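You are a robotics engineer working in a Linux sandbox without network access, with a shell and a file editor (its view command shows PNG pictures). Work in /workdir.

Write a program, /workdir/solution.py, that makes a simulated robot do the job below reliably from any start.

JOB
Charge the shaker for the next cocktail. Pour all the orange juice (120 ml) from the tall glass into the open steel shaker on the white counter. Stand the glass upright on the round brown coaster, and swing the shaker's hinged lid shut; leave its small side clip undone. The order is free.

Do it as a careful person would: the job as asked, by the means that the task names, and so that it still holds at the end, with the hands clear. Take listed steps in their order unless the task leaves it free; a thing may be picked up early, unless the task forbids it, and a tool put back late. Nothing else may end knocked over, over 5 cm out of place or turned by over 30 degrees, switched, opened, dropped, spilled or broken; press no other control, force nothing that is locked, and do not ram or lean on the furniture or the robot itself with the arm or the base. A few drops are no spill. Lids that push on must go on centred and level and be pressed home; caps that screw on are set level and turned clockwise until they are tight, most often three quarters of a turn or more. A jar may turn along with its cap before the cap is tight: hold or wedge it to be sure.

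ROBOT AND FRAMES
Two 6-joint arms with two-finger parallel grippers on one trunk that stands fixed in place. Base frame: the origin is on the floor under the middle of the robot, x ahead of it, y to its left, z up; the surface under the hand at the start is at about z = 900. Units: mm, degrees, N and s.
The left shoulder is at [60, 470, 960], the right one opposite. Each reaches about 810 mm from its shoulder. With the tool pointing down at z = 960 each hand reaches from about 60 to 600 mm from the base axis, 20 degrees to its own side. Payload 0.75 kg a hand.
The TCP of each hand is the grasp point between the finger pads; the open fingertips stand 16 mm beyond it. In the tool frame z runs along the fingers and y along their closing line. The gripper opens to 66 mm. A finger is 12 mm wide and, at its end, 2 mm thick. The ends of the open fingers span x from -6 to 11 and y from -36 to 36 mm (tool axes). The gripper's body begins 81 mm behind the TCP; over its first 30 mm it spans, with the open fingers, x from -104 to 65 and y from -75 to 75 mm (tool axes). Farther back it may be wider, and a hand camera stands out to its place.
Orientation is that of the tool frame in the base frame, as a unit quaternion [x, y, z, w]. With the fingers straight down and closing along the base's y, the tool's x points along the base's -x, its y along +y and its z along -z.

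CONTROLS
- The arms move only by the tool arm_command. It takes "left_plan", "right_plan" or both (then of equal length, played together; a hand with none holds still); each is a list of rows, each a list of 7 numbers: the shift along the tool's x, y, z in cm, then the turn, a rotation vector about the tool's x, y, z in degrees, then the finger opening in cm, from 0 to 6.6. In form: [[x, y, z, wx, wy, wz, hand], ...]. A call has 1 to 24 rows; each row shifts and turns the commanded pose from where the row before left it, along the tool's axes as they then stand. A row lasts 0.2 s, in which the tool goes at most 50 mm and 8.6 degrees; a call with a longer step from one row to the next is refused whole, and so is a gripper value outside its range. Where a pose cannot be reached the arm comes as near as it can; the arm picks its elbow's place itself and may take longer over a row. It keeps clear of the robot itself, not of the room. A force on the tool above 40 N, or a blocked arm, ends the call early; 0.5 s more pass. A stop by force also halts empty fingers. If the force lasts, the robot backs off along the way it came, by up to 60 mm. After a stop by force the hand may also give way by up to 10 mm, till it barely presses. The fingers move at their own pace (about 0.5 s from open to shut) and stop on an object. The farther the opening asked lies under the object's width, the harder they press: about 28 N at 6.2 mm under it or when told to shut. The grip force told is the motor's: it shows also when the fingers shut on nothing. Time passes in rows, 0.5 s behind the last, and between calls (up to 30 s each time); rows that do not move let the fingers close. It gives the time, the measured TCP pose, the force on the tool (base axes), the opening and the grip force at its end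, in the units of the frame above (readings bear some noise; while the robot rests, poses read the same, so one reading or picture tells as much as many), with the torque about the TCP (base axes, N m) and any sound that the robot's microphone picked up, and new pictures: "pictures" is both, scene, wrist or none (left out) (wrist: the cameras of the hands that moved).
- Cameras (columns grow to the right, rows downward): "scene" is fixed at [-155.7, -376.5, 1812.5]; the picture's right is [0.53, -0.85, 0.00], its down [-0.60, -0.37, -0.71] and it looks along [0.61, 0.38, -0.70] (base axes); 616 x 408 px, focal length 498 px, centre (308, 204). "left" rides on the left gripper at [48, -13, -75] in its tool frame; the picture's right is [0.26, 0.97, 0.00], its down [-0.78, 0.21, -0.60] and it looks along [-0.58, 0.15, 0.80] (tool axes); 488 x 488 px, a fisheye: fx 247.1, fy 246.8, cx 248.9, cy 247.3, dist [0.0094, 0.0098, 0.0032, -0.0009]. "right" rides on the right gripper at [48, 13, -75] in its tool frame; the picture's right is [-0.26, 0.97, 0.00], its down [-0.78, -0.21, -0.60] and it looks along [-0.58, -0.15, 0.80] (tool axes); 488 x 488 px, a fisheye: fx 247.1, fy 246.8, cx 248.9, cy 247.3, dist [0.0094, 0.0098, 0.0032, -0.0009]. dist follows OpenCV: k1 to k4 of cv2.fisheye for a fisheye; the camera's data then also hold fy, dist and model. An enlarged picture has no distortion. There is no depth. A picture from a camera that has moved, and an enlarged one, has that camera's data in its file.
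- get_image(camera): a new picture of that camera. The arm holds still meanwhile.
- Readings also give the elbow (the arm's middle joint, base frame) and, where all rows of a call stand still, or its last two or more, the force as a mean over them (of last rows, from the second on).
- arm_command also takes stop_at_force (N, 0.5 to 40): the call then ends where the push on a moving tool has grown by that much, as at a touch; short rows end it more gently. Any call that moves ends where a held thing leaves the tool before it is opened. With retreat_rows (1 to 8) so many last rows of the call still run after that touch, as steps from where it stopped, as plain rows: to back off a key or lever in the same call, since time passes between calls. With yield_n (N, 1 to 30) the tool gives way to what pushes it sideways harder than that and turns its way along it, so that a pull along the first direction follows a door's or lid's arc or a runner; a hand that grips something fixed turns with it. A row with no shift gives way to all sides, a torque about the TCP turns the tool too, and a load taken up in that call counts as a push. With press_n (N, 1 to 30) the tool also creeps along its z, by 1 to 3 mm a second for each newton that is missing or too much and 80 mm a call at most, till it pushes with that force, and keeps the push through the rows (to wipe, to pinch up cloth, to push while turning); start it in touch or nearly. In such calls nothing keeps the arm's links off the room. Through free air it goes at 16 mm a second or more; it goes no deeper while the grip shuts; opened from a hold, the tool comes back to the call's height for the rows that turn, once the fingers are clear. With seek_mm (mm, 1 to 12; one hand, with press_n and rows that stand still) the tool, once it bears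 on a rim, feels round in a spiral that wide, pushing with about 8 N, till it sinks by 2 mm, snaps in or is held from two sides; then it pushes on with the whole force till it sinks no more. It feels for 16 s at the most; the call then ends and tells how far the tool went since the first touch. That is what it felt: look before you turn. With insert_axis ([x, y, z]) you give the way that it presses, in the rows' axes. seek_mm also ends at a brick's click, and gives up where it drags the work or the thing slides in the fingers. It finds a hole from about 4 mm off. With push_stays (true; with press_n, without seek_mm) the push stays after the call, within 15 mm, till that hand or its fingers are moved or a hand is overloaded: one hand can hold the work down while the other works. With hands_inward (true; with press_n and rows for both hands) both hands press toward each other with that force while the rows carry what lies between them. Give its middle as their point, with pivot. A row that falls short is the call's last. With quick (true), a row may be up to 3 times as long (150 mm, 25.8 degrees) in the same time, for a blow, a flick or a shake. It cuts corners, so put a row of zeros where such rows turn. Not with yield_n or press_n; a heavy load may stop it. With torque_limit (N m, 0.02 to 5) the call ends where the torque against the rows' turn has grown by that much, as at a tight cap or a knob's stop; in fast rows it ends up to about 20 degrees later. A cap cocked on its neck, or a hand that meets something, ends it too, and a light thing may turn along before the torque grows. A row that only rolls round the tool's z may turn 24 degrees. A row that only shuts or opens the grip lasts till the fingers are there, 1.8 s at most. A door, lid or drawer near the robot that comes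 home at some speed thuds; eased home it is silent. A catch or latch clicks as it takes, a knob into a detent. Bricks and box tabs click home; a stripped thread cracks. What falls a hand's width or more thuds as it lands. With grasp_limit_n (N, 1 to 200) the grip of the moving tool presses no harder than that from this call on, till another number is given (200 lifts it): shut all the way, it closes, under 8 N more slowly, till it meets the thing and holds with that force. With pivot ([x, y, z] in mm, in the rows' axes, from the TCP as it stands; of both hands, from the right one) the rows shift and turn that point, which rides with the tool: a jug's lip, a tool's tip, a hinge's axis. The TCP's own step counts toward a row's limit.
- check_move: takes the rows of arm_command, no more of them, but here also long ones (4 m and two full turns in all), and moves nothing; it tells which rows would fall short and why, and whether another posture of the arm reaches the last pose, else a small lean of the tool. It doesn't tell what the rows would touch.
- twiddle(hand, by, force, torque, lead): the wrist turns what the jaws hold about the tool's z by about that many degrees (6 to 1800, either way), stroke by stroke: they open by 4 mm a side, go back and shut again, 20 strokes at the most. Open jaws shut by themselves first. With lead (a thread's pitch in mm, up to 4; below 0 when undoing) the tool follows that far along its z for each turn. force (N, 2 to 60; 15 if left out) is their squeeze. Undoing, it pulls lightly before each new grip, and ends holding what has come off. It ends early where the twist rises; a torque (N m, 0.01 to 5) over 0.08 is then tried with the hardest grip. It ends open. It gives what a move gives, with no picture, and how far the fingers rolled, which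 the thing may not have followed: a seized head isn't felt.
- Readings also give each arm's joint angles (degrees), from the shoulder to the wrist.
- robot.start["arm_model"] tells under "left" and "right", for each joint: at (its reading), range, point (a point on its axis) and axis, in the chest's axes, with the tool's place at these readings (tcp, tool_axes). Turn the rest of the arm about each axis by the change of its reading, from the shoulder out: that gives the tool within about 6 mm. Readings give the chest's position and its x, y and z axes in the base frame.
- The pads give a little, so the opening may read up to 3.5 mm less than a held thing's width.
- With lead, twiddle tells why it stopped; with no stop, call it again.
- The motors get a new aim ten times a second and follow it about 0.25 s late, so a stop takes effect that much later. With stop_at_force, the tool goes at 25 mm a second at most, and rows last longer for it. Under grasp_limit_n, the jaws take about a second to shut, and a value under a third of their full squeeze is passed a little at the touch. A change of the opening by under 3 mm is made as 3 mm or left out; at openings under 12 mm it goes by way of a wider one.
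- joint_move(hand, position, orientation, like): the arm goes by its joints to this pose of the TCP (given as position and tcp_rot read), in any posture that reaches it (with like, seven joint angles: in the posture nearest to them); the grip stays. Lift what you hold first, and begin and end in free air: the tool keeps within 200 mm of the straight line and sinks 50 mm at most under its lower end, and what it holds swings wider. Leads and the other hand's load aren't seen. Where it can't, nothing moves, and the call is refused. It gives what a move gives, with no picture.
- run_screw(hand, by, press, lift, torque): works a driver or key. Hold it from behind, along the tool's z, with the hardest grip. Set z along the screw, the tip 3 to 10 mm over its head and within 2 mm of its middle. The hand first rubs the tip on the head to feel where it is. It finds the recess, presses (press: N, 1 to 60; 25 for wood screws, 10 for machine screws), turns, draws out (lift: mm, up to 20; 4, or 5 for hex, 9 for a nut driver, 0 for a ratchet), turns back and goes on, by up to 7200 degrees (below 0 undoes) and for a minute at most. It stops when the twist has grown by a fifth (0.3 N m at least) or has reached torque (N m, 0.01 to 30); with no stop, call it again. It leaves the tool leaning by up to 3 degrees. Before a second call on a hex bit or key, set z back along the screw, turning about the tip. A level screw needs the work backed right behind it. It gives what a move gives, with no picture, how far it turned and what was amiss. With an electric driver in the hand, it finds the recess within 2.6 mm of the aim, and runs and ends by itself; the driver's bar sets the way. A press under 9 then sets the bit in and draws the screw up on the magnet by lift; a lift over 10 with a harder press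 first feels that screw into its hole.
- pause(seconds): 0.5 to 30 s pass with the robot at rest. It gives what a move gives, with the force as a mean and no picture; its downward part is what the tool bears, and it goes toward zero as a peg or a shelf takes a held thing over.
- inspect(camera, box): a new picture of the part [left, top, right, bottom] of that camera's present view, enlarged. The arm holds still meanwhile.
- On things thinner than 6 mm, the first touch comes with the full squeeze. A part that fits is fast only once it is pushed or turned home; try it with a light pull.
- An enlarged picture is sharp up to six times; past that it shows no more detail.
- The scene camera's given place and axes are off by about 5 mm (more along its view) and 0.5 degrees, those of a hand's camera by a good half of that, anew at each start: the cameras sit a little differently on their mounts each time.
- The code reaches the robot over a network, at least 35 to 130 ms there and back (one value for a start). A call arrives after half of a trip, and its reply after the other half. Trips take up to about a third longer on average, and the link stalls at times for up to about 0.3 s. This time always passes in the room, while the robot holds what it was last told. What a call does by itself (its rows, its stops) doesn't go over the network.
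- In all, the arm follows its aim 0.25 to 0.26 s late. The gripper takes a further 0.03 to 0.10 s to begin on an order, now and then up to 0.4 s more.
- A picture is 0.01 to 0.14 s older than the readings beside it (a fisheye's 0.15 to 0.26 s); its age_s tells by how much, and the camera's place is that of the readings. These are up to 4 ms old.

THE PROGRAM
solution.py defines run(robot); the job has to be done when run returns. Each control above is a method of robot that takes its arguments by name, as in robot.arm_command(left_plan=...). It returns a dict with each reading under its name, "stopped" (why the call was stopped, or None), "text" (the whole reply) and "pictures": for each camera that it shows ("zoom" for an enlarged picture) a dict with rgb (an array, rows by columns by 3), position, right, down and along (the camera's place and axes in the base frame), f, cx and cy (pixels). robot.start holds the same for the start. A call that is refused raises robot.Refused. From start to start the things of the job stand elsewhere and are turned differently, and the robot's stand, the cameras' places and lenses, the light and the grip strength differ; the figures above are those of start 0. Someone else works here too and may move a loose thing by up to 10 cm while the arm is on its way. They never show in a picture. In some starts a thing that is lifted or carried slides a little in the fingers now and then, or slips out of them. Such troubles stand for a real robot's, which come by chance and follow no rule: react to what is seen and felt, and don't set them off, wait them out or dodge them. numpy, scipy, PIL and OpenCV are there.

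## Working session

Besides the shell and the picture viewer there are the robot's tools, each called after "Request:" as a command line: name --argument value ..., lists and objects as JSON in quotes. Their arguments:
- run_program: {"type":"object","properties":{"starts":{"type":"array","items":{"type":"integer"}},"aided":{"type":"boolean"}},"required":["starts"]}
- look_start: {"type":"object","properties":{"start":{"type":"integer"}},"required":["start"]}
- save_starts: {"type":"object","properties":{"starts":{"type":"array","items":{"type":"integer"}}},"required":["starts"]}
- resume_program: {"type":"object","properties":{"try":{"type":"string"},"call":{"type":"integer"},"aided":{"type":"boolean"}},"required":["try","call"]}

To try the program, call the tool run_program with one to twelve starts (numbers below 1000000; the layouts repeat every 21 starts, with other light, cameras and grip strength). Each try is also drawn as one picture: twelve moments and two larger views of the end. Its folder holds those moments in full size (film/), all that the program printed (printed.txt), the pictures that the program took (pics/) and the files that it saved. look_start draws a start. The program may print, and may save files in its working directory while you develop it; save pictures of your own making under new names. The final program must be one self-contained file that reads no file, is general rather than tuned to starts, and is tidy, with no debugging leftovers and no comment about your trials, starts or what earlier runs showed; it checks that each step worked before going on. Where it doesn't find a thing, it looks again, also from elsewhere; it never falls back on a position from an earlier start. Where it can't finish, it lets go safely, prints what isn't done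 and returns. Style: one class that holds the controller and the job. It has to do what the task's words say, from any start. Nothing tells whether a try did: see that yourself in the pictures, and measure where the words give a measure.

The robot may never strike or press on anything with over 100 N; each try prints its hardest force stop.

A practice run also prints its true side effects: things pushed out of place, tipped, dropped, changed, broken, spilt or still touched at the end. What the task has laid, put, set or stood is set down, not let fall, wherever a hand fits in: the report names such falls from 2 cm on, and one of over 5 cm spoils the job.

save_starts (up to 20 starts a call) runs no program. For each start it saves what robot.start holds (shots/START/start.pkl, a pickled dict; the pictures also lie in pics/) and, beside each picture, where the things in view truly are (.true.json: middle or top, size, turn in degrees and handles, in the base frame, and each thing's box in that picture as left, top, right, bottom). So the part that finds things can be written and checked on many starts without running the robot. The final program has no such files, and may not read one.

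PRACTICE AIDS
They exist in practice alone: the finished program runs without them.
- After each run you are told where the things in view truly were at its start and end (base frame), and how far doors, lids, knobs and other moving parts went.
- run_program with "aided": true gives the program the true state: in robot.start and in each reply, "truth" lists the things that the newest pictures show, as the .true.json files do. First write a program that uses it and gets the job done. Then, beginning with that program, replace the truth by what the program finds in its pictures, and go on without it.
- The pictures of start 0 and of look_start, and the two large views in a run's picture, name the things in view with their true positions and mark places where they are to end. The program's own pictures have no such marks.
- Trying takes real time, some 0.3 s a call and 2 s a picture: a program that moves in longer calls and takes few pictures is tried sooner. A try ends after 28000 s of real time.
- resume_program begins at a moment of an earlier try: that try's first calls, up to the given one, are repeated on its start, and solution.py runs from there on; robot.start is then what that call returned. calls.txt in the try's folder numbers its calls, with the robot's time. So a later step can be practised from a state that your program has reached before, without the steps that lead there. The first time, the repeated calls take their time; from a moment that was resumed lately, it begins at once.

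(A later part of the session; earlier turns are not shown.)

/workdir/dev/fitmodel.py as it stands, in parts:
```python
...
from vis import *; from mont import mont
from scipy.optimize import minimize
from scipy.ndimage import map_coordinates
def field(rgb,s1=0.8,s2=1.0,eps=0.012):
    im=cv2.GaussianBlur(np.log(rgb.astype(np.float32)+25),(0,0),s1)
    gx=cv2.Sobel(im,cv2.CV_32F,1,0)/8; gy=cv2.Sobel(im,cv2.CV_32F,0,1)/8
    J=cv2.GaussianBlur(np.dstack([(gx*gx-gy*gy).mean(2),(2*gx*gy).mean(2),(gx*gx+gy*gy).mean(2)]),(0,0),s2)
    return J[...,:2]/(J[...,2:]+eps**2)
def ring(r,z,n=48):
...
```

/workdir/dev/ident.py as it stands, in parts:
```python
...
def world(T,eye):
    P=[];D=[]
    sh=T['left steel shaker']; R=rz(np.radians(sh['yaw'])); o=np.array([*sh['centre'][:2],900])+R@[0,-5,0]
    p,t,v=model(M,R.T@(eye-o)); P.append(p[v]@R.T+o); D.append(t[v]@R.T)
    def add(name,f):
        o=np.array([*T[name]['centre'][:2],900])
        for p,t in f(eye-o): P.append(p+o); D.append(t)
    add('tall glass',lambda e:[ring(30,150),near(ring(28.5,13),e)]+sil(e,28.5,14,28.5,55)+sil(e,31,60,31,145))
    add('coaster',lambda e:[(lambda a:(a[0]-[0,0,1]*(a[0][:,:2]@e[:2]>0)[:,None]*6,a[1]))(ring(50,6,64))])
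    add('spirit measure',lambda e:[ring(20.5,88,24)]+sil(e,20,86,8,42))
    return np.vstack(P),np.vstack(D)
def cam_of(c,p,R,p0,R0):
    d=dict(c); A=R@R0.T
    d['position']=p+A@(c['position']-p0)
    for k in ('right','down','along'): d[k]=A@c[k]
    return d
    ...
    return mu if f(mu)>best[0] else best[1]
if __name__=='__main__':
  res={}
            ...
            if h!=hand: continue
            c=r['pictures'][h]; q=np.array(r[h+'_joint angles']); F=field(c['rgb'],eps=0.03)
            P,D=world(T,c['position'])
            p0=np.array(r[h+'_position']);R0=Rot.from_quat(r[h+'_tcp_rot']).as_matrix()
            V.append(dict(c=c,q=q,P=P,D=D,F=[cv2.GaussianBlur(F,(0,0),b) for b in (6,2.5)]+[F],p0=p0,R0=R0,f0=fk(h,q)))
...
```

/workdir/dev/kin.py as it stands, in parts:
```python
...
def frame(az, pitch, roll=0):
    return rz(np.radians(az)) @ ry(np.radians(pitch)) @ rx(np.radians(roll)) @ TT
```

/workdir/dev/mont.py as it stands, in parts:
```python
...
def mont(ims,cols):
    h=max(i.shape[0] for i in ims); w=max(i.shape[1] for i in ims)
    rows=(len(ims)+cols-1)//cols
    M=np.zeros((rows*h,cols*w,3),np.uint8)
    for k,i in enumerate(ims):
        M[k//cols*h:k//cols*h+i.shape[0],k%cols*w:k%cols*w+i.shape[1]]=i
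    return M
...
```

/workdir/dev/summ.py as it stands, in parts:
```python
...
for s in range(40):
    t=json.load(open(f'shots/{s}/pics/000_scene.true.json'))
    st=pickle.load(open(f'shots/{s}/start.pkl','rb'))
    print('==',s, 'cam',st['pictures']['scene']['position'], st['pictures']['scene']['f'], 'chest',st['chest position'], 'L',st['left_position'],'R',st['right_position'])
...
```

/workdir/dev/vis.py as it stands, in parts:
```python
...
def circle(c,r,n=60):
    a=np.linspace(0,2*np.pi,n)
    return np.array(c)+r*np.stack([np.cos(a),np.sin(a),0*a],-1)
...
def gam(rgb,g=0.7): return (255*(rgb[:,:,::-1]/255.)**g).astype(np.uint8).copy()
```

```bash
cd /workdir && cat > dev/core_vision.py <<'E'
"""Pour the juice into the shaker, stand the glass on the coaster and shut the shaker's lid."""
import cv2
import numpy as np
from scipy.spatial.transform import Rotation

HANDS = ("left", "right")
UP = np.array([0.0, 0.0, 1.0])

# The arm (mm, degrees). Joints are counted like the right arm's: waist, shoulder, elbow, forearm roll, wrist, roll.
UPPER_ARM, FOREARM, HAND_LENGTH, ELBOW_BEND = 305.8, 300.0, 199.8, 11.2
SHOULDER = {"left": np.array([60.0, 470.0, 960.0]), "right": np.array([60.0, -470.0, 960.0])}
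JOINT_SIGN = {"left": np.array([-1, 1, 1, -1, 1, -1]), "right": np.ones(6)}
TOOL_IN_WRIST = np.array([[0.0, 0.0, 1.0], [0.0, 1.0, 0.0], [-1.0, 0.0, 0.0]])

# The things. Each has its origin at the middle of its foot; the shaker's hinge lies along its own +y.
COUNTER = 900.0
GLASS_RADIUS, GLASS_HEIGHT, JUICE_RADIUS, JUICE_FLOOR = 31.0, 150.0, 28.5, 13.0
COASTER_RADIUS, COASTER_HEIGHT = 50.0, 6.0
SHAKER_RADIUS, SHAKER_HEIGHT = 50.0, 154.0
HINGE = np.array([0.0, 56.6, 158.0])
LID_RADIUS, LID_TOP, LID_OPEN = 52.0, 161.5, 95.0
CLIP_BEARING = -52.0
CENTRE = {"glass": 75.0, "coaster": 3.0, "shaker": 120.0, "measure": 44.0, "fingers": 0.0}
FINGER = [[10.0, 33.0, 16.0], [-1.5, 33.0, 16.0], [-13.3, 33.0, -35.0], [10.0, 34.5, 16.0], [17.7, 48.0, -25.0]]

# What is estimated, in blocks of six, and how far each number may be off before anything has been seen.
SPREAD = {
    "left": [1.0, 0.8, 0.8, 2.0, 1.8, 2.0],
    "right": [1.0, 0.8, 0.8, 2.0, 1.8, 2.0],
    "left camera": [2.0, 2.0, 2.0, 0.3, 0.3, 0.3],
    "right camera": [2.0, 2.0, 2.0, 0.3, 0.3, 0.3],
    "scene camera": [4.0, 4.0, 8.0, 0.4, 0.4, 0.4],
    "glass": [25.0, 25.0, 1.0, 0.3, 0.3, 0.1],
    "coaster": [25.0, 25.0, 1.0, 0.3, 0.3, 0.1],
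    "shaker": [25.0, 25.0, 1.0, 0.3, 0.3, 10.0],
    "measure": [25.0, 25.0, 1.0, 0.3, 0.3, 0.1],
}
BLOCK = {name: slice(6 * i, 6 * i + 6) for i, name in enumerate(SPREAD)}


class ShakerJob:
    def __init__(self, robot):
        self.robot = robot
        self.random = np.random.default_rng(0)
        self.state = np.zeros(6 * len(SPREAD))
        self.cover = np.diag(np.concatenate(list(SPREAD.values())) ** 2)
        self.holder = None
        self.juice = True
        self.lid = LID_OPEN

    # ---------------------------------------------------------------- geometry

    @staticmethod
    def turn(axis, degrees):
        """Rotation matrices about the x (0), y (1) or z (2) axis."""
        angle = np.radians(degrees)
        matrix = np.zeros(np.shape(angle) + (3, 3))
        i, j = (axis + 1) % 3, (axis + 2) % 3
        matrix[..., axis, axis] = 1.0
        matrix[..., i, i] = matrix[..., j, j] = np.cos(angle)
        matrix[..., j, i] = np.sin(angle)
        matrix[..., i, j] = -np.sin(angle)
        return matrix

    @staticmethod
    def spin(vector):
        return Rotation.from_rotvec(vector, degrees=True).as_matrix()

    @staticmethod
    def spin_of(matrix):
        return Rotation.from_matrix(matrix).as_rotvec(degrees=True)

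    @staticmethod
    def pose(place, axes):
        place, axes = np.asarray(place, float), np.asarray(axes, float)
        result = np.zeros(np.broadcast_shapes(place.shape[:-1], axes.shape[:-2]) + (4, 4))
        result[..., :3, :3], result[..., :3, 3], result[..., 3, 3] = axes, place, 1.0
        return result

    @staticmethod
    def carry(pose, points):
        """Points given in a pose's frame, in the frame that the pose is given in."""
        return points @ np.swapaxes(pose[..., :3, :3], -1, -2) + pose[..., None, :3, 3]

    @staticmethod
    def bearing(vector):
        return np.degrees(np.arctan2(vector[..., 1], vector[..., 0]))

    def elbow(self, hand, joints):
        lean = self.turn(2, joints[..., 0]) @ self.turn(1, joints[..., 1] + ELBOW_BEND)
        return SHOULDER[hand] + UPPER_ARM * lean[..., 2]

    def forward(self, hand, joints):
        forearm = self.turn(2, joints[..., 0]) @ self.turn(1, joints[..., 1] + joints[..., 2] - 90.0)
        wrist = self.turn(0, joints[..., 3]) @ self.turn(1, joints[..., 4]) @ self.turn(0, joints[..., 5])
        axes = forearm @ wrist @ TOOL_IN_WRIST
        return self.pose(self.elbow(hand, joints) + FOREARM * forearm[..., 0] + HAND_LENGTH * axes[..., 2], axes)

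    @staticmethod
    def joints_of(reply, hand):
        return np.delete(reply[hand + "_joint angles"], 2) * JOINT_SIGN[hand]

    def tool_of(self, reply, hand):
        return self.pose(reply[hand + "_position"], Rotation.from_quat(reply[hand + "_tcp_rot"]).as_matrix())

    def correction(self, hand, reply, state):
        """What takes the hand's read pose to its true one."""
        joints = self.joints_of(reply, hand)
        read, true = self.forward(hand, np.array([joints, joints + state[BLOCK[hand]]]))
        return true @ np.linalg.inv(read)

    def true_tool(self, hand, reply, state):
        return self.correction(hand, reply, state) @ self.tool_of(reply, hand)

    def thing_pose(self, name, readings, state):
        values = state[BLOCK[name]]
        pose = self.pose(values[:3], self.spin([values[3], values[4], 0.0]) @ self.turn(2, values[5]))
        if name == "glass" and self.holder:
            return self.true_tool(self.holder, readings[self.holder], state) @ self.grip @ pose
        return pose

    # ---------------------------------------------------------------- outlines of the things

    @staticmethod
    def ring(radius, height, count):
        angle = np.arange(count) * 2 * np.pi / count
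        cos, sin, zero = np.cos(angle), np.sin(angle), np.zeros(count)
        return np.column_stack([radius * cos, radius * sin, zero + height, -sin, cos, zero])

    @staticmethod
    def lines(corners, count):
        corners = np.array(corners, float)
        share = (np.arange(count)[:, None] + 0.5) / count
        return np.vstack([np.hstack([a + (b - a) * share, np.tile((b - a) / np.linalg.norm(b - a), (count, 1))])
                          for a, b in zip(corners[:-1], corners[1:])])

    def flanks(self, eye, low, high, count):
        """The two sides of a round body between two (radius, height) pairs, counter-clockwise as seen."""
        half = np.degrees(np.arccos(min(low[0] / np.hypot(*eye[:2]), 0.95)))
        sides = []
        for sign in (1, -1):
            out = self.turn(2, self.bearing(eye) + sign * half)[:, 0]
            sides.append(self.lines([out * r + UP * z for r, z in (low, high)[::sign]], count))
        return np.vstack(sides)

    def moved(self, pose, edges):
        return np.hstack([self.carry(pose, edges[:, :3]), edges[:, 3:] @ pose[:3, :3].T])

    def lid_pose(self, angle):
        axes = self.turn(0, -np.asarray(angle, float))
        return self.pose(HINGE - axes @ HINGE, axes)

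    def shaker_outline(self, eye, lid):
        lid_pose = self.lid_pose(lid)
        tab = [[-12, -54, 160], [-12, -68.5, 160], [12, -68.5, 160], [12, -54, 160]]
        lid_edges = [self.ring(LID_RADIUS, 155.0, 36), self.ring(LID_RADIUS, LID_TOP, 36), self.lines(tab, 4),
                     self.ring(32.0, 149.0, 16)]
        clip = [[55, -9, 125], [87, -9, 151], [99, -9, 139], [99, 9, 139], [87, 9, 151], [55, 9, 125]]
        edges = np.vstack([
            self.ring(SHAKER_RADIUS - 1.0, SHAKER_HEIGHT, 48), self.ring(SHAKER_RADIUS + 2.0, 2.5, 56),
            self.flanks(eye, (SHAKER_RADIUS, 8.0), (SHAKER_RADIUS, 146.0), 14),
            self.lines([[-13, 63, 150], [-13, 63, 70], [13, 63, 70], [13, 63, 150]], 5),
            self.moved(self.pose(np.zeros(3), self.turn(2, CLIP_BEARING)), self.lines(clip, 4)),
            self.moved(lid_pose, np.vstack(lid_edges))])
        points, rays = edges[:, :3], eye - edges[:, :3]
        square = (rays[:, :2] ** 2).sum(1)
        middle = -(points[:, :2] * rays[:, :2]).sum(1) / square
        reach = middle ** 2 - ((points[:, :2] ** 2).sum(1) - (SHAKER_RADIUS - 3.0) ** 2) / square
        lowest = points[:, 2] + middle * rays[:, 2] - np.sqrt(np.abs(reach)) * np.abs(rays[:, 2])
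        hidden = (reach > 0) & (middle > 0) & (lowest < SHAKER_HEIGHT - 4.0)
        points, rays = self.carry(np.linalg.inv(lid_pose), points), rays @ lid_pose[:3, :3]
        share = (158.0 - points[:, 2]) / rays[:, 2]
        hidden |= (share > 0) & (np.hypot(*(points + share[:, None] * rays)[:, :2].T) < LID_RADIUS - 1.5)
        return edges[~hidden]

    def outline(self, name, eye, lid=None):
        """Edges seen from `eye`, as rows of point and direction, and which of them bound something orange."""
        plain, orange = np.zeros((0, 6)), np.zeros((0, 6))

        def front(edges):
            return edges[(edges[:, :2] * (eye[:2] - edges[:, :2])).sum(1) > 0]

        if name == "shaker":
            plain = self.shaker_outline(eye, self.lid if lid is None else lid)
        elif name == "coaster":
            orange = self.ring(COASTER_RADIUS, COASTER_HEIGHT, 64)
            orange[(orange[:, :2] * (eye[:2] - orange[:, :2])).sum(1) > 0, 2] = 0.5
        elif name == "glass" and self.juice:
            plain = self.ring(GLASS_RADIUS - 1.0, GLASS_HEIGHT, 40)
            orange = np.vstack([self.flanks(eye, (JUICE_RADIUS, JUICE_FLOOR + 1.0), (JUICE_RADIUS, 50.0), 16),
                                front(self.ring(JUICE_RADIUS, JUICE_FLOOR, 48))])
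        elif name == "glass":
            plain = np.vstack([self.ring(GLASS_RADIUS - 1.0, GLASS_HEIGHT, 48), front(self.ring(GLASS_RADIUS, 0.5, 32)),
                               self.flanks(eye, (GLASS_RADIUS - 0.5, 2.0), (GLASS_RADIUS - 0.5, 146.0), 16)])
        elif name == "measure":
            plain = np.vstack([self.ring(20.5, 88.0, 28), self.flanks(eye, (9.0, 42.0), (20.5, 86.0), 8),
                               self.flanks(eye, (18.0, 1.0), (9.0, 34.0), 5), front(self.ring(18.0, 0.5, 16))])
        else:
            finger = np.vstack([self.lines(FINGER[:2], 8), self.lines(FINGER[1:3], 20), self.lines(FINGER[3:], 12)])
            plain = np.vstack([finger, finger * [1, -1, 1, 1, -1, 1]])
        return np.vstack([plain, orange]), np.arange(len(plain) + len(orange)) >= len(plain)

    # ---------------------------------------------------------------- pictures

    def make_view(self, camera, picture, readings):
        """A picture with the readings of its moment and its edge maps: plain edges and edges of orange areas."""
        light = cv2.GaussianBlur(np.log(picture["rgb"].astype(np.float32) + 20.0), (0, 0), 0.8)
        orange = np.clip(cv2.GaussianBlur(light[..., 1] - light[..., 2], (0, 0), 0.8), -0.03, None)
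        (gx, ox), (gy, oy) = ([cv2.Sobel(layer, cv2.CV_32F, *order) / 8.0 for layer in (light, orange)]
                              for order in ((1, 0), (0, 1)))
        tensor = np.dstack([(gx * gx - gy * gy).mean(2), (2 * gx * gy).mean(2), (gx * gx + gy * gy).mean(2)])
        tensor = cv2.GaussianBlur(tensor, (0, 0), 0.9)
        floor = np.clip(6.0 * np.percentile(tensor[..., 2], 35), 0.008 ** 2, 0.03 ** 2)
        slope = np.dstack([ox, oy])
        strength = np.dstack([tensor[..., :2] / np.sqrt(tensor[..., 2:] + floor), slope])
        field = np.dstack([tensor[..., :2] / (tensor[..., 2:] + floor),
                           slope / np.sqrt((slope ** 2).sum(2, keepdims=True) + 0.025 ** 2)])
        return {"camera": camera, "picture": picture, "readings": dict(readings), "orange": orange,
                "strength": strength, "fields": {0: field}}

    def camera_pose(self, view, state):
        picture, error = view["picture"], state[BLOCK[view["camera"] + " camera"]]
        axes = Rotation.from_matrix(np.column_stack([picture[key] for key in ("right", "down", "along")]))
        pose = self.pose(picture["position"], axes.as_matrix()) @ self.pose(error[:3], self.spin(error[3:]))
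        if view["camera"] == "scene":
            return pose
        return self.correction(view["camera"], view["readings"][view["camera"]], state) @ pose

    def seen_pose(self, name, view, state):
        """A thing's pose in a view's camera frame."""
        if name == "fingers":
            thing = self.true_tool(view["camera"], view["readings"][view["camera"]], state)
        else:
            thing = self.thing_pose(name, view["readings"], state)
        return np.linalg.inv(self.camera_pose(view, state)) @ thing

    @staticmethod
    def project(picture, points):
        x, y, z = points[..., 0], points[..., 1], points[..., 2]
        if picture.get("model") == "fisheye":
            radius = np.hypot(x, y) + 1e-9
            angle = np.arctan2(radius, z)
            scale = angle * np.polyval([*picture["dist"][::-1], 1.0], np.minimum(angle, 1.3) ** 2) / radius
        else:
            scale = 1.0 / np.maximum(z, 1.0)
        return np.stack([picture["cx"] + picture["f"] * x * scale,
                         picture["cy"] + picture.get("fy", picture["f"]) * y * scale], -1) - PIXEL_SHIFT

    def draw(self, view, poses, edges):
        """Pixels of edges, and their normals (toward the orange side), for poses in the camera frame."""
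        pixels = self.project(view["picture"], self.carry(poses, edges[:, :3]))
        step = self.project(view["picture"], self.carry(poses, edges[:, :3] + edges[:, 3:])) - pixels
        step /= np.linalg.norm(step, axis=-1, keepdims=True) + 1e-9
        return pixels, np.stack([step[..., 1], -step[..., 0]], -1)

    @staticmethod
    def sample(field, pixels, normals, orange):
        """How well an edge map agrees with edges of these normals at these pixels."""
        flat = np.clip(pixels.reshape(-1, pixels.shape[-2], 2), -9, 9999).astype(np.float32)
        values = cv2.remap(field, flat, None, cv2.INTER_LINEAR).reshape(pixels.shape[:-1] + (4,))
        nx, ny = normals[..., 0], normals[..., 1]
        return np.where(orange, values[..., 2] * nx + values[..., 3] * ny,
                        values[..., 0] * (nx * nx - ny * ny) + values[..., 1] * 2 * nx * ny)

    def agreement(self, view, pixels, normals, orange, blur=0):
        if blur not in view["fields"]:
            view["fields"][blur] = cv2.GaussianBlur(view["fields"][0], (0, 0), blur)
        return self.sample(view["fields"][blur], pixels, normals, orange)

    def visible_outline(self, name, view, pose, lid=None):
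        """The part of a thing's outline that lies in the picture, and its share of the whole."""
        edges, orange = self.outline(name, np.linalg.inv(pose)[:3, 3], lid)
        points = self.carry(pose, edges[:, :3])
        pixels = self.project(view["picture"], points)
        size = np.array(view["picture"]["rgb"].shape[1::-1])
        shown = ((pixels > 3) & (pixels < size - 4)).all(1)
        if view["camera"] != "scene":
            shown &= points[:, 2] > 0.43 * np.linalg.norm(points, axis=1)
        if name != "fingers":
            shown &= ~self.covered(view, points)
        return edges[shown], orange[shown], shown.mean()

    def covered(self, view, points):
        return np.zeros(len(points), bool)

    # ---------------------------------------------------------------- fitting outlines to pictures

    def nudged(self, name, pose, changes):
        """A pose in the camera frame, shifted and turned about the thing's middle."""
        centre = pose[:3, 3] + pose[:3, 2] * CENTRE[name]
        turns = self.spin(changes[..., 3:])
        return self.pose(centre + changes[..., :3] + turns @ (pose[:3, 3] - centre), turns @ pose[:3, :3])

    def sensitivity(self, name, view):
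        """A thing's pose in the camera frame, and how it changes with the estimated numbers."""
        pose = self.seen_pose(name, view, self.state)
        slopes = np.zeros((6, len(self.state)))
        for block in {name, view["camera"], view["camera"] + " camera", self.holder} & set(BLOCK):
            for index in range(BLOCK[block].start, BLOCK[block].stop):
                other = self.seen_pose(name, view, self.state + 0.01 * (np.arange(len(self.state)) == index))
                slopes[:3, index] = (other - pose)[:3] @ [0.0, 0.0, CENTRE[name], 1.0]
                slopes[3:, index] = self.spin_of(other[:3, :3] @ pose[:3, :3].T)
        return pose, slopes / 0.01

    def roughly_fit(self, name, view, pose, prior):
        """Narrow down a cloud of likely poses, on sharper and sharper edge maps."""
        change, spread, precision = np.zeros(6), 1.5 ** 2 * prior, np.linalg.inv(prior)
        for count, blur in ((2500, 4), (1000, 3), (600, 2), (400, 1.2), (400, 1.2), (300, 0), (300, 0)):
            edges, orange, _ = self.visible_outline(name, view, self.nudged(name, pose, change))
            if len(edges) < 12:
                break
            tries = change + self.random.standard_normal((count, 6)) @ np.linalg.cholesky(spread).T
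            tries[0] = change
            marks = self.agreement(view, *self.draw(view, self.nudged(name, pose, tries), edges), orange, blur).mean(1)
            marks -= 0.004 / (1.0 + blur) * ((tries @ precision) * tries).sum(1)
            best = tries[np.argsort(-marks)[:20]]
            change = best[:3].mean(0) if np.ptp(np.sort(marks)[-3:]) < 0 else best[0]
            spread = 0.1 * spread + 0.9 * (best - change).T @ (best - change) / len(best)
        return change

    def fit(self, name, view):
        """Fit a thing's outline to a view, within what is known. Changes nothing; see `accept`."""
        pose, slopes = self.sensitivity(name, view)
        prior = slopes @ self.cover @ slopes.T + np.diag([0.2, 0.2, 0.2, 0.1, 0.1, 0.1]) ** 2
        change = self.roughly_fit(name, view, pose, prior)
        precision = np.linalg.inv(prior)
        for reach in (3.0, 3.0, 2.0, 2.0, 1.5, 1.5):
            edges, orange, share = self.visible_outline(name, view, self.nudged(name, pose, change))
            if len(edges) < 12:
                return {"mark": 0.0, "share": share}
            pixels, normals = self.draw(view, self.nudged(name, pose, change + 0.05 * np.eye(7, 6, -1)), edges)
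            jacobian = ((pixels[1:] - pixels[0]) * normals[0]).sum(2).T / 0.05
            offsets = np.linspace(-reach, reach, 25)[:, None]
            across = pixels[0] + offsets[..., None] * normals[0]
            profile = np.maximum(self.sample(view["strength"], across, normals[0], orange), 0.0)
            profile = (profile / (profile.max(0) + 1e-9)) ** 6 + 1e-9
            miss = (profile * offsets).sum(0) / profile.sum(0)
            support = np.clip(self.agreement(view, pixels[0] + miss[:, None] * normals[0], normals[0], orange), 0, 1)
            weights = support ** 2 / (1.0 + (2.0 * miss / reach) ** 2) / 2.0 ** 2
            posterior = np.linalg.inv(precision + (jacobian.T * weights) @ jacobian)
            change = change + posterior @ ((jacobian.T * weights) @ miss - precision @ change)
        mark = self.agreement(view, *self.draw(view, self.nudged(name, pose, change), edges), orange).mean()
        return {"mark": mark, "share": share, "change": change, "prior": prior, "posterior": posterior,
                "slopes": slopes, "surprise": np.sqrt(change @ precision @ change), "pose": self.nudged(name, pose, change)}

    def accept(self, result):
        gain = self.cover @ result["slopes"].T @ np.linalg.inv(result["prior"])
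        self.state = self.state + gain @ result["change"]
        self.cover = self.cover - gain @ (result["prior"] - result["posterior"]) @ gain.T

    def forget(self, name, values, spread=None):
        """Start a thing's estimate afresh."""
        block = BLOCK[name]
        self.state[block] = values
        self.cover[block, :] = self.cover[:, block] = 0.0
        self.cover[block, block] = np.diag(np.square(SPREAD[name] if spread is None else spread))

    def candidates(self, name, view, low, high, count):
        """The places on the counter between two corners where a view shows something most like this thing."""
        camera = self.camera_pose(view, self.state)
        to_camera, eye = np.linalg.inv(camera), camera[:3, 3]
        grid = np.stack(np.meshgrid(*(np.arange(a, b, 6.0) for a, b in zip(low, high)), [COUNTER]), -1).reshape(-1, 3)
        size = np.array(view["picture"]["rgb"].shape[1::-1])
        pixels = self.project(view["picture"], self.carry(to_camera, grid + UP * CENTRE[name]))
        grid = grid[((pixels > -10) & (pixels < size + 10)).all(1)]
        if not len(grid):
            return []
        middle = np.median(grid, 0)
        blur = round(max(0.6, 3.0 * view["picture"]["f"] / np.linalg.norm(eye - middle)), 1)
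        marks = []
        turns = np.arange(0.0, 360.0, 15.0) if name == "shaker" else [0.0]
        for turn in turns:
            typical_eye = self.turn(2, -turn) @ [np.hypot(*(eye - middle)[:2]), 0.0, eye[2] - COUNTER]
            edges, orange = self.outline(name, typical_eye)
            poses = to_camera @ self.pose(grid, self.turn(2, self.bearing(eye - grid) + turn))
            keep = np.arange(len(grid))
            marks.append(np.zeros(len(grid)))
            for stride, width in ((4, 1.5 * blur), (1, blur)):
                pixels, normals = self.draw(view, poses[keep], edges[::stride])
                found = self.agreement(view, pixels, normals, orange[::stride], width).mean(1)
                keep, found = keep[np.argsort(-found)[:400]], np.sort(found)[::-1][:400]
            marks[-1][keep] = found
        marks, places = np.array(marks), []
        for _ in range(count):
            turn, index = np.unravel_index(marks.argmax(), marks.shape)
            if marks[turn, index] <= 0:
                break
            places.append([*grid[index], 0.0, 0.0, self.bearing(eye - grid[index]) + turns[turn], marks[turn, index]])
            similar = np.abs((np.array(turns) - turns[turn] + 180.0) % 360.0 - 180.0) < 50.0
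            marks[np.ix_(similar, np.linalg.norm(grid - grid[index], axis=1) < 35.0)] = 0.0
        return places

PIXEL_SHIFT = 0.0
E
cat > dev/t_search.py <<'E'
import sys,pickle,json,time,glob; sys.path.insert(0,'dev')
from core_vision import *
NM={'glass':'tall glass','coaster':'coaster','shaker':'left steel shaker','measure':'spirit measure'}
def truth(T,n):
    t=T[NM[n]]; p=np.array([*t['centre'][:2],900.]); y=0
    if n=='shaker': y=t['yaw']; p+=ShakerJob.turn(2,y)@[0,-5,0]
    return p,y
if __name__=='__main__':
  for s in range(int(sys.argv[1]),int(sys.argv[2])):
    st=pickle.load(open(f'shots/{s}/start.pkl','rb')); T={t['name']:t for t in json.load(open(f'shots/{s}/pics/000_scene.true.json'))['things']}
    J=ShakerJob(None); v=J.make_view('scene',st['pictures']['scene'],{h:st for h in HANDS}); o=f'{s:3d}'; t0=time.time()
    for n in NM:
        C=J.candidates(n,v,(230,-620),(800,560),4); p,y=truth(T,n)
        ok=[np.linalg.norm(c[:2]-p[:2])<45 and (n!='shaker' or abs((c[5]-y+180)%360-180)<25) for c in C]
        k=ok.index(True) if any(ok) else -1
        o+=f" | {n[:3]} #{k} {C[k][6]:.2f}/{max(c[6] for c,g in zip(C,ok) if not g):.2f}"
    print(o,round(time.time()-t0,1))
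E
python3 dev/t_search.py 0 40
```

```text
  0 | gla #0 0.83/0.32 | coa #0 0.83/0.40 | sha #0 0.59/0.41 | mea #0 0.63/0.43 2.5
  1 | gla #0 0.62/0.26 | coa #0 0.49/0.26 | sha #0 0.60/0.39 | mea #-1 0.32/0.38 1.8
  2 | gla #0 0.79/0.36 | coa #0 0.83/0.37 | sha #0 0.58/0.41 | mea #0 0.52/0.37 2.4
  3 | gla #0 0.70/0.28 | coa #0 0.56/0.29 | sha #0 0.48/0.44 | mea #0 0.58/0.35 1.9
  4 | gla #0 0.81/0.28 | coa #0 0.82/0.39 | sha #2 0.52/0.52 | mea #0 0.66/0.37 1.9
  5 | gla #0 0.81/0.30 | coa #0 0.73/0.33 | sha #0 0.38/0.30 | mea #0 0.53/0.30 2.1
  6 | gla #0 0.79/0.43 | coa #0 0.84/0.33 | sha #0 0.45/0.39 | mea #0 0.63/0.33 2.3
  7 | gla #0 0.73/0.29 | coa #0 0.70/0.44 | sha #0 0.47/0.42 | mea #0 0.59/0.29 1.9
  8 | gla #0 0.73/0.25 | coa #0 0.57/0.31 | sha #2 0.50/0.54 | mea #1 0.36/0.36 2.2
  9 | gla #0 0.82/0.29 | coa #0 0.79/0.33 | sha #0 0.53/0.43 | mea #2 0.37/0.44 2.2
 10 | gla #0 0.61/0.29 | coa #0 0.61/0.37 | sha #0 0.59/0.45 | mea #-1 0.30/0.38 2.5
 11 | gla #0 0.77/0.30 | coa #0 0.64/0.33 | sha #0 0.35/0.33 | mea #0 0.59/0.29 2.3
 12 | gla #0 0.79/0.42 | coa #0 0.83/0.39 | sha #0 0.54/0.35 | mea #0 0.47/0.37 2.3
 13 | gla #0 0.86/0.26 | coa #0 0.79/0.35 | sha #0 0.66/0.50 | mea #0 0.62/0.36 1.9
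 14 | gla #0 0.75/0.30 | coa #0 0.63/0.35 | sha #0 0.65/0.43 | mea #0 0.72/0.31 2.1
 15 | gla #0 0.72/0.28 | coa #0 0.71/0.33 | sha #0 0.57/0.44 | mea #0 0.64/0.37 1.8
 16 | gla #0 0.66/0.42 | coa #0 0.63/0.33 | sha #0 0.61/0.50 | mea #0 0.47/0.32 1.9
 17 | gla #0 0.78/0.40 | coa #0 0.80/0.53 | sha #0 0.49/0.25 | mea #-1 0.21/0.27 2.2
 18 | gla #0 0.70/0.34 | coa #0 0.78/0.30 | sha #0 0.44/0.32 | mea #0 0.55/0.30 1.8
 19 | gla #0 0.83/0.24 | coa #0 0.66/0.31 | sha #0 0.40/0.26 | mea #0 0.54/0.30 1.8
 20 | gla #0 0.87/0.31 | coa #0 0.87/0.48 | sha #0 0.50/0.40 | mea #-1 0.27/0.27 2.0
 21 | gla #0 0.79/0.25 | coa #1 0.34/0.38 | sha #0 0.65/0.45 | mea #0 0.53/0.43 2.0
 22 | gla #0 0.39/0.27 | coa #0 0.60/0.28 | sha #0 0.51/0.45 | mea #0 0.41/0.35 1.9
 23 | gla #0 0.71/0.30 | coa #0 0.74/0.30 | sha #0 0.59/0.51 | mea #0 0.65/0.34 2.0
 24 | gla #0 0.75/0.45 | coa #0 0.51/0.44 | sha #0 0.57/0.43 | mea #1 0.38/0.42 2.3
 25 | gla #0 0.86/0.33 | coa #0 0.68/0.42 | sha #0 0.58/0.35 | mea #0 0.34/0.29 2.3
 26 | gla #0 0.78/0.26 | coa #0 0.66/0.30 | sha #0 0.48/0.34 | mea #-1 0.27/0.33 1.7
 27 | gla #0 0.82/0.25 | coa #0 0.76/0.45 | sha #0 0.44/0.33 | mea #0 0.60/0.28 2.3
 28 | gla #0 0.76/0.44 | coa #0 0.78/0.35 | sha #0 0.51/0.40 | mea #0 0.50/0.36 2.5
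 29 | gla #0 0.68/0.27 | coa #0 0.72/0.46 | sha #0 0.46/0.25 | mea #0 0.43/0.29 2.4
 30 | gla #0 0.79/0.39 | coa #0 0.79/0.37 | sha #0 0.53/0.35 | mea #0 0.63/0.25 2.2
 31 | gla #0 0.78/0.26 | coa #0 0.65/0.40 | sha #0 0.51/0.27 | mea #0 0.55/0.30 1.9
 32 | gla #0 0.61/0.43 | coa #0 0.58/0.27 | sha #0 0.42/0.37 | mea #0 0.63/0.45 2.2
 33 | gla #0 0.64/0.27 | coa #0 0.65/0.19 | sha #0 0.61/0.44 | mea #0 0.62/0.35 2.3
 34 | gla #0 0.77/0.29 | coa #0 0.74/0.34 | sha #0 0.53/0.38 | mea #0 0.64/0.33 2.0
 35 | gla #0 0.37/0.30 | coa #0 0.76/0.30 | sha #0 0.48/0.33 | mea #0 0.52/0.29 2.3
 36 | gla #0 0.63/0.24 | coa #0 0.68/0.28 | sha #1 0.49/0.52 | mea #0 0.68/0.37 2.2
 37 | gla #0 0.82/0.29 | coa #0 0.68/0.33 | sha #0 0.44/0.31 | mea #0 0.59/0.33 2.1
 38 | gla #0 0.74/0.42 | coa #0 0.78/0.35 | sha #0 0.48/0.34 | mea #0 0.60/0.39 2.3
 39 | gla #0 0.73/0.30 | coa #0 0.72/0.29 | sha #0 0.53/0.37 | mea #0 0.60/0.31 2.4
```

```bash
cd /workdir
cat > dev/t_fing.py <<'E'
import sys,pickle; sys.path.insert(0,'dev')
import core_vision as cv
from core_vision import *
V=[]
for s in range(21):
    st=pickle.load(open(f'shots/{s}/start.pkl','rb'))
    for h in HANDS: V.append((s,h,ShakerJob(None).make_view(h,st['pictures'][h],{k:st for k in HANDS})))
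def run():
    out=[]
    for s,h,v in V:
        J=ShakerJob(None); r=J.fit('fingers',v); J.accept(r); out.append((r,J.state[BLOCK[h+' camera']].copy()))
    return out
J=ShakerJob(None)
for it in range(5):
    out=run()
    X=np.array([o[1] for o in out]); print('mark',np.mean([o[0]['mark'] for o in out]).round(3),np.min([o[0]['mark'] for o in out]).round(3),'L',X[::2].mean(0).round(2),'R',X[1::2].mean(0).round(2),'sd',X.std(0).round(2))
    def tot():
        t=0
        for (s,h,v),(r,_) in zip(V,out):
            e,o=J.outline('fingers',np.ones(3)); t+=J.sample(v['strength'],*J.draw(v,r['pose'],e),o).sum()
        return t
    for i,j in ((1,0),(2,0),(3,0),(3,1),(4,0),(4,1)):
        b=cv.FINGER[i][j]; sc=[]
        for d in np.arange(-1.5,1.6,.25): cv.FINGER[i][j]=b+d; sc.append((tot(),b+d))
        cv.FINGER[i][j]=float(max(sc)[1])
    print(cv.FINGER)
from vis import gam; from mont import mont
ims=[]
for k in (0,1,7,22):
    s,h,v=V[k]; im=cv2.resize(gam(v['picture']['rgb'],.6)[150:390,80:440],None,fx=2.4,fy=2.4,interpolation=cv2.INTER_CUBIC)
    e,o=J.outline('fingers',np.ones(3))
    for u in J.draw(v,out[k][0]['pose'],e)[0]: cv2.circle(im,tuple((((u-[80,150]+.5)*2.4-.5)*8).astype(int)),8,(0,255,0),-1,cv2.LINE_AA,3)
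    ims.append(im)
cv2.imwrite('view/z.png',mont(ims[1:3],2))
print(np.sqrt(np.diag(out[0][0]['posterior'])))
E
python3 dev/t_fing.py
```

```text
mark 0.839 0.777 L [ 0.27 -0.66  2.16  0.14  0.02 -0.02] R [ 0.44 -0.8   2.01  0.13  0.01 -0.  ] sd [1.37 1.41 2.51 0.05 0.06 0.03]
[[10.0, 33.0, 16.0], [-1.0, 33.0, 16.0], [-12.55, 33.0, -35.0], [9.0, 34.5, 16.0], [17.95, 48.25, -25.0]]
mark 0.875 0.834 L [ 0.37 -0.43  1.51  0.13  0.02 -0.05] R [ 0.33 -0.57  1.33  0.11  0.01  0.01] sd [1.37 1.42 2.72 0.05 0.06 0.07]
[[10.0, 33.0, 16.0], [-0.75, 33.0, 16.0], [-11.8, 33.0, -35.0], [8.75, 34.5, 16.0], [17.95, 48.5, -25.0]]
mark 0.898 0.862 L [ 0.51 -0.27  0.99  0.09 -0.03 -0.08] R [ 0.17 -0.41  0.82  0.08  0.06  0.03] sd [1.36 1.42 2.85 0.06 0.08 0.09]
[[10.0, 33.0, 16.0], [-0.75, 33.0, 16.0], [-11.3, 33.0, -35.0], [8.75, 34.25, 16.0], [17.95, 48.5, -25.0]]
mark 0.914 0.874 L [ 0.62 -0.19  0.71  0.07 -0.07 -0.11] R [ 0.05 -0.33  0.58  0.06  0.1   0.07] sd [1.37 1.42 2.88 0.06 0.11 0.12]
[[10.0, 33.0, 16.0], [-0.75, 33.0, 16.0], [-11.05, 33.0, -35.0], [8.75, 34.0, 16.0], [17.95, 48.5, -25.0]]
mark 0.92 0.881 L [ 0.67 -0.13  0.55  0.06 -0.09 -0.13] R [-0.01 -0.28  0.44  0.04  0.12  0.09] sd [1.39 1.42 2.88 0.06 0.13 0.13]
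[[10.0, 33.0, 16.0], [-0.75, 33.0, 16.0], [-10.8, 33.0, -35.0], [8.75, 34.0, 16.0], [17.95, 48.5, -25.0]]
[0.16563415 0.24697515 0.51919026 0.28110248 0.28238609 0.18960231]
```

View /workdir/view/z.png

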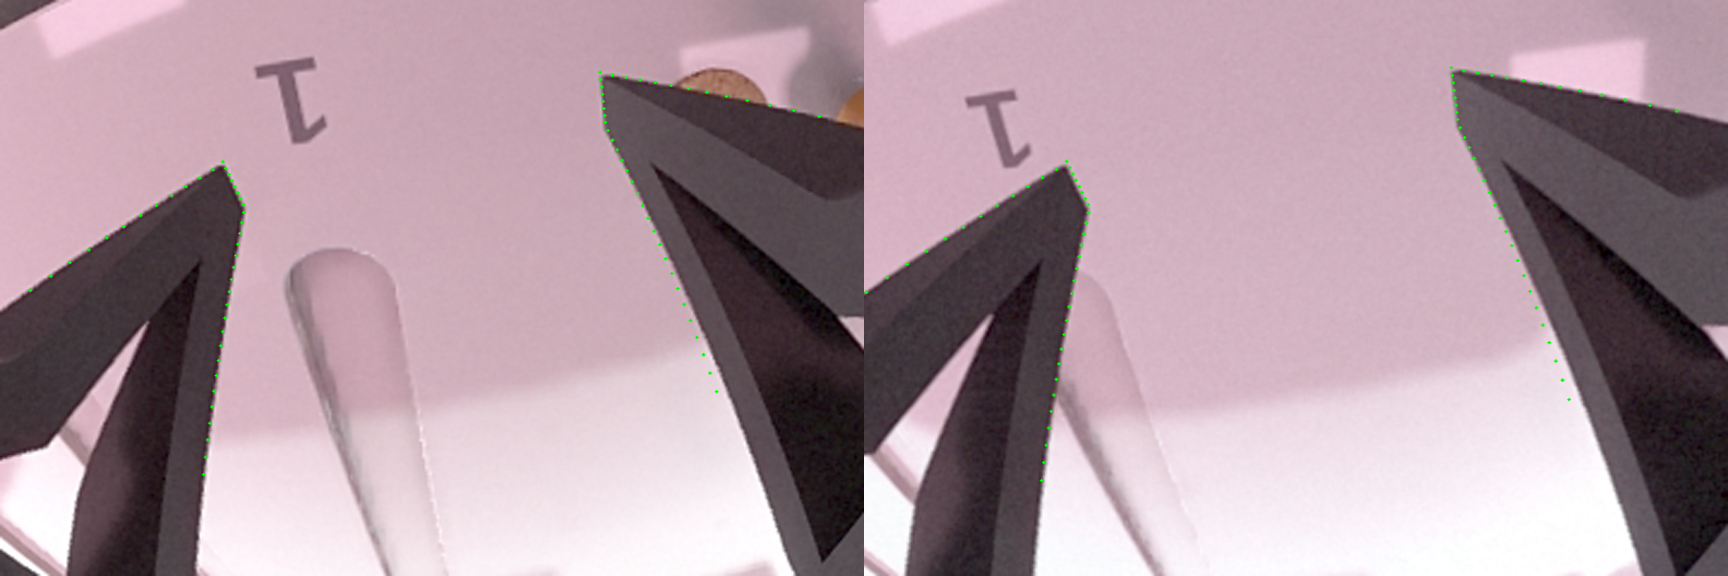

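```bash
cd /workdir && python3 - <<'E'
s=open('dev/t_fing.py').read()
s=s.replace("for it in range(5):","cv.FINGER[:]=[[9.0, 33.0, 16.0], [-0.75, 33.0, 16.0], [-14, 35.5, -35.0], [8.75, 34.0, 16.0], [17.95, 48.5, -25.0]]\nfor it in range(6):")
a=s.index("    for i,j in ((1,0)"); b=s.index("    print(cv.FINGER)")
s=s[:a]+'''    from scipy.optimize import minimize
    idx=((1,0),(2,0),(2,1),(3,0),(3,1),(4,0),(4,1))
    def f(x):
        for (i,j),w in zip(idx,x): cv.FINGER[i][j]=round(float(w),2)
        return -tot()
    x0=np.array([cv.FINGER[i][j] for i,j in idx]); f(minimize(f,x0,method='Nelder-Mead',options=dict(initial_simplex=x0+.7*np.eye(8,7),maxfev=250)).x)
'''+s[b:s.index("from vis import gam")]
open('dev/t_fing.py','w').write(s)
E
python3 dev/t_fing.py
```

```text
mark 0.974 0.959 L [ 0.48  0.11 -0.49  0.03 -0.08 -0.19] R [ 0.18 -0.04 -0.59  0.03  0.11  0.15] sd [1.39 1.42 3.11 0.06 0.12 0.18]
[[9.0, 33.0, 16.0], [-0.8, 33.0, 16.0], [-15.47, 36.13, -35.0], [8.59, 34.68, 16.0], [17.88, 48.8, -25.0]]
mark 0.975 0.962 L [ 0.37  0.02 -0.32  0.04 -0.06 -0.16] R [ 0.29 -0.12 -0.44  0.03  0.1   0.12] sd [1.39 1.42 3.2  0.06 0.1  0.16]
[[9.0, 33.0, 16.0], [-0.85, 33.0, 16.0], [-16.42, 36.58, -35.0], [8.48, 35.07, 16.0], [17.76, 49.29, -25.0]]
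mark 0.975 0.957 L [ 0.29 -0.04 -0.25  0.03 -0.04 -0.14] R [ 0.38 -0.17 -0.37  0.03  0.08  0.1 ] sd [1.4  1.43 3.24 0.06 0.09 0.14]
[[9.0, 33.0, 16.0], [-0.89, 33.0, 16.0], [-17.04, 36.87, -35.0], [8.4, 35.35, 16.0], [17.78, 49.32, -25.0]]
mark 0.975 0.954 L [ 0.23 -0.08 -0.18  0.03 -0.03 -0.13] R [ 0.44 -0.21 -0.32  0.03  0.07  0.08] sd [1.41 1.43 3.27 0.06 0.08 0.13]
[[9.0, 33.0, 16.0], [-0.91, 33.0, 16.0], [-17.54, 37.12, -35.0], [8.33, 35.63, 16.0], [17.67, 49.71, -25.0]]
mark 0.975 0.953 L [ 0.19 -0.11 -0.17  0.03 -0.02 -0.11] R [ 0.48 -0.24 -0.3   0.02  0.06  0.06] sd [1.42 1.43 3.28 0.06 0.08 0.11]
[[9.0, 33.0, 16.0], [-0.94, 33.0, 16.0], [-18.04, 37.38, -35.0], [8.24, 35.97, 16.0], [17.48, 50.35, -25.0]]
mark 0.975 0.953 L [ 0.14 -0.13 -0.16  0.02 -0.01 -0.08] R [ 0.52 -0.26 -0.29  0.02  0.05  0.04] sd [1.43 1.44 3.29 0.06 0.07 0.1 ]
[[9.0, 33.0, 16.0], [-0.98, 33.0, 16.0], [-18.21, 37.47, -35.0], [8.05, 36.55, 16.0], [17.3, 51.0, -25.0]]
```

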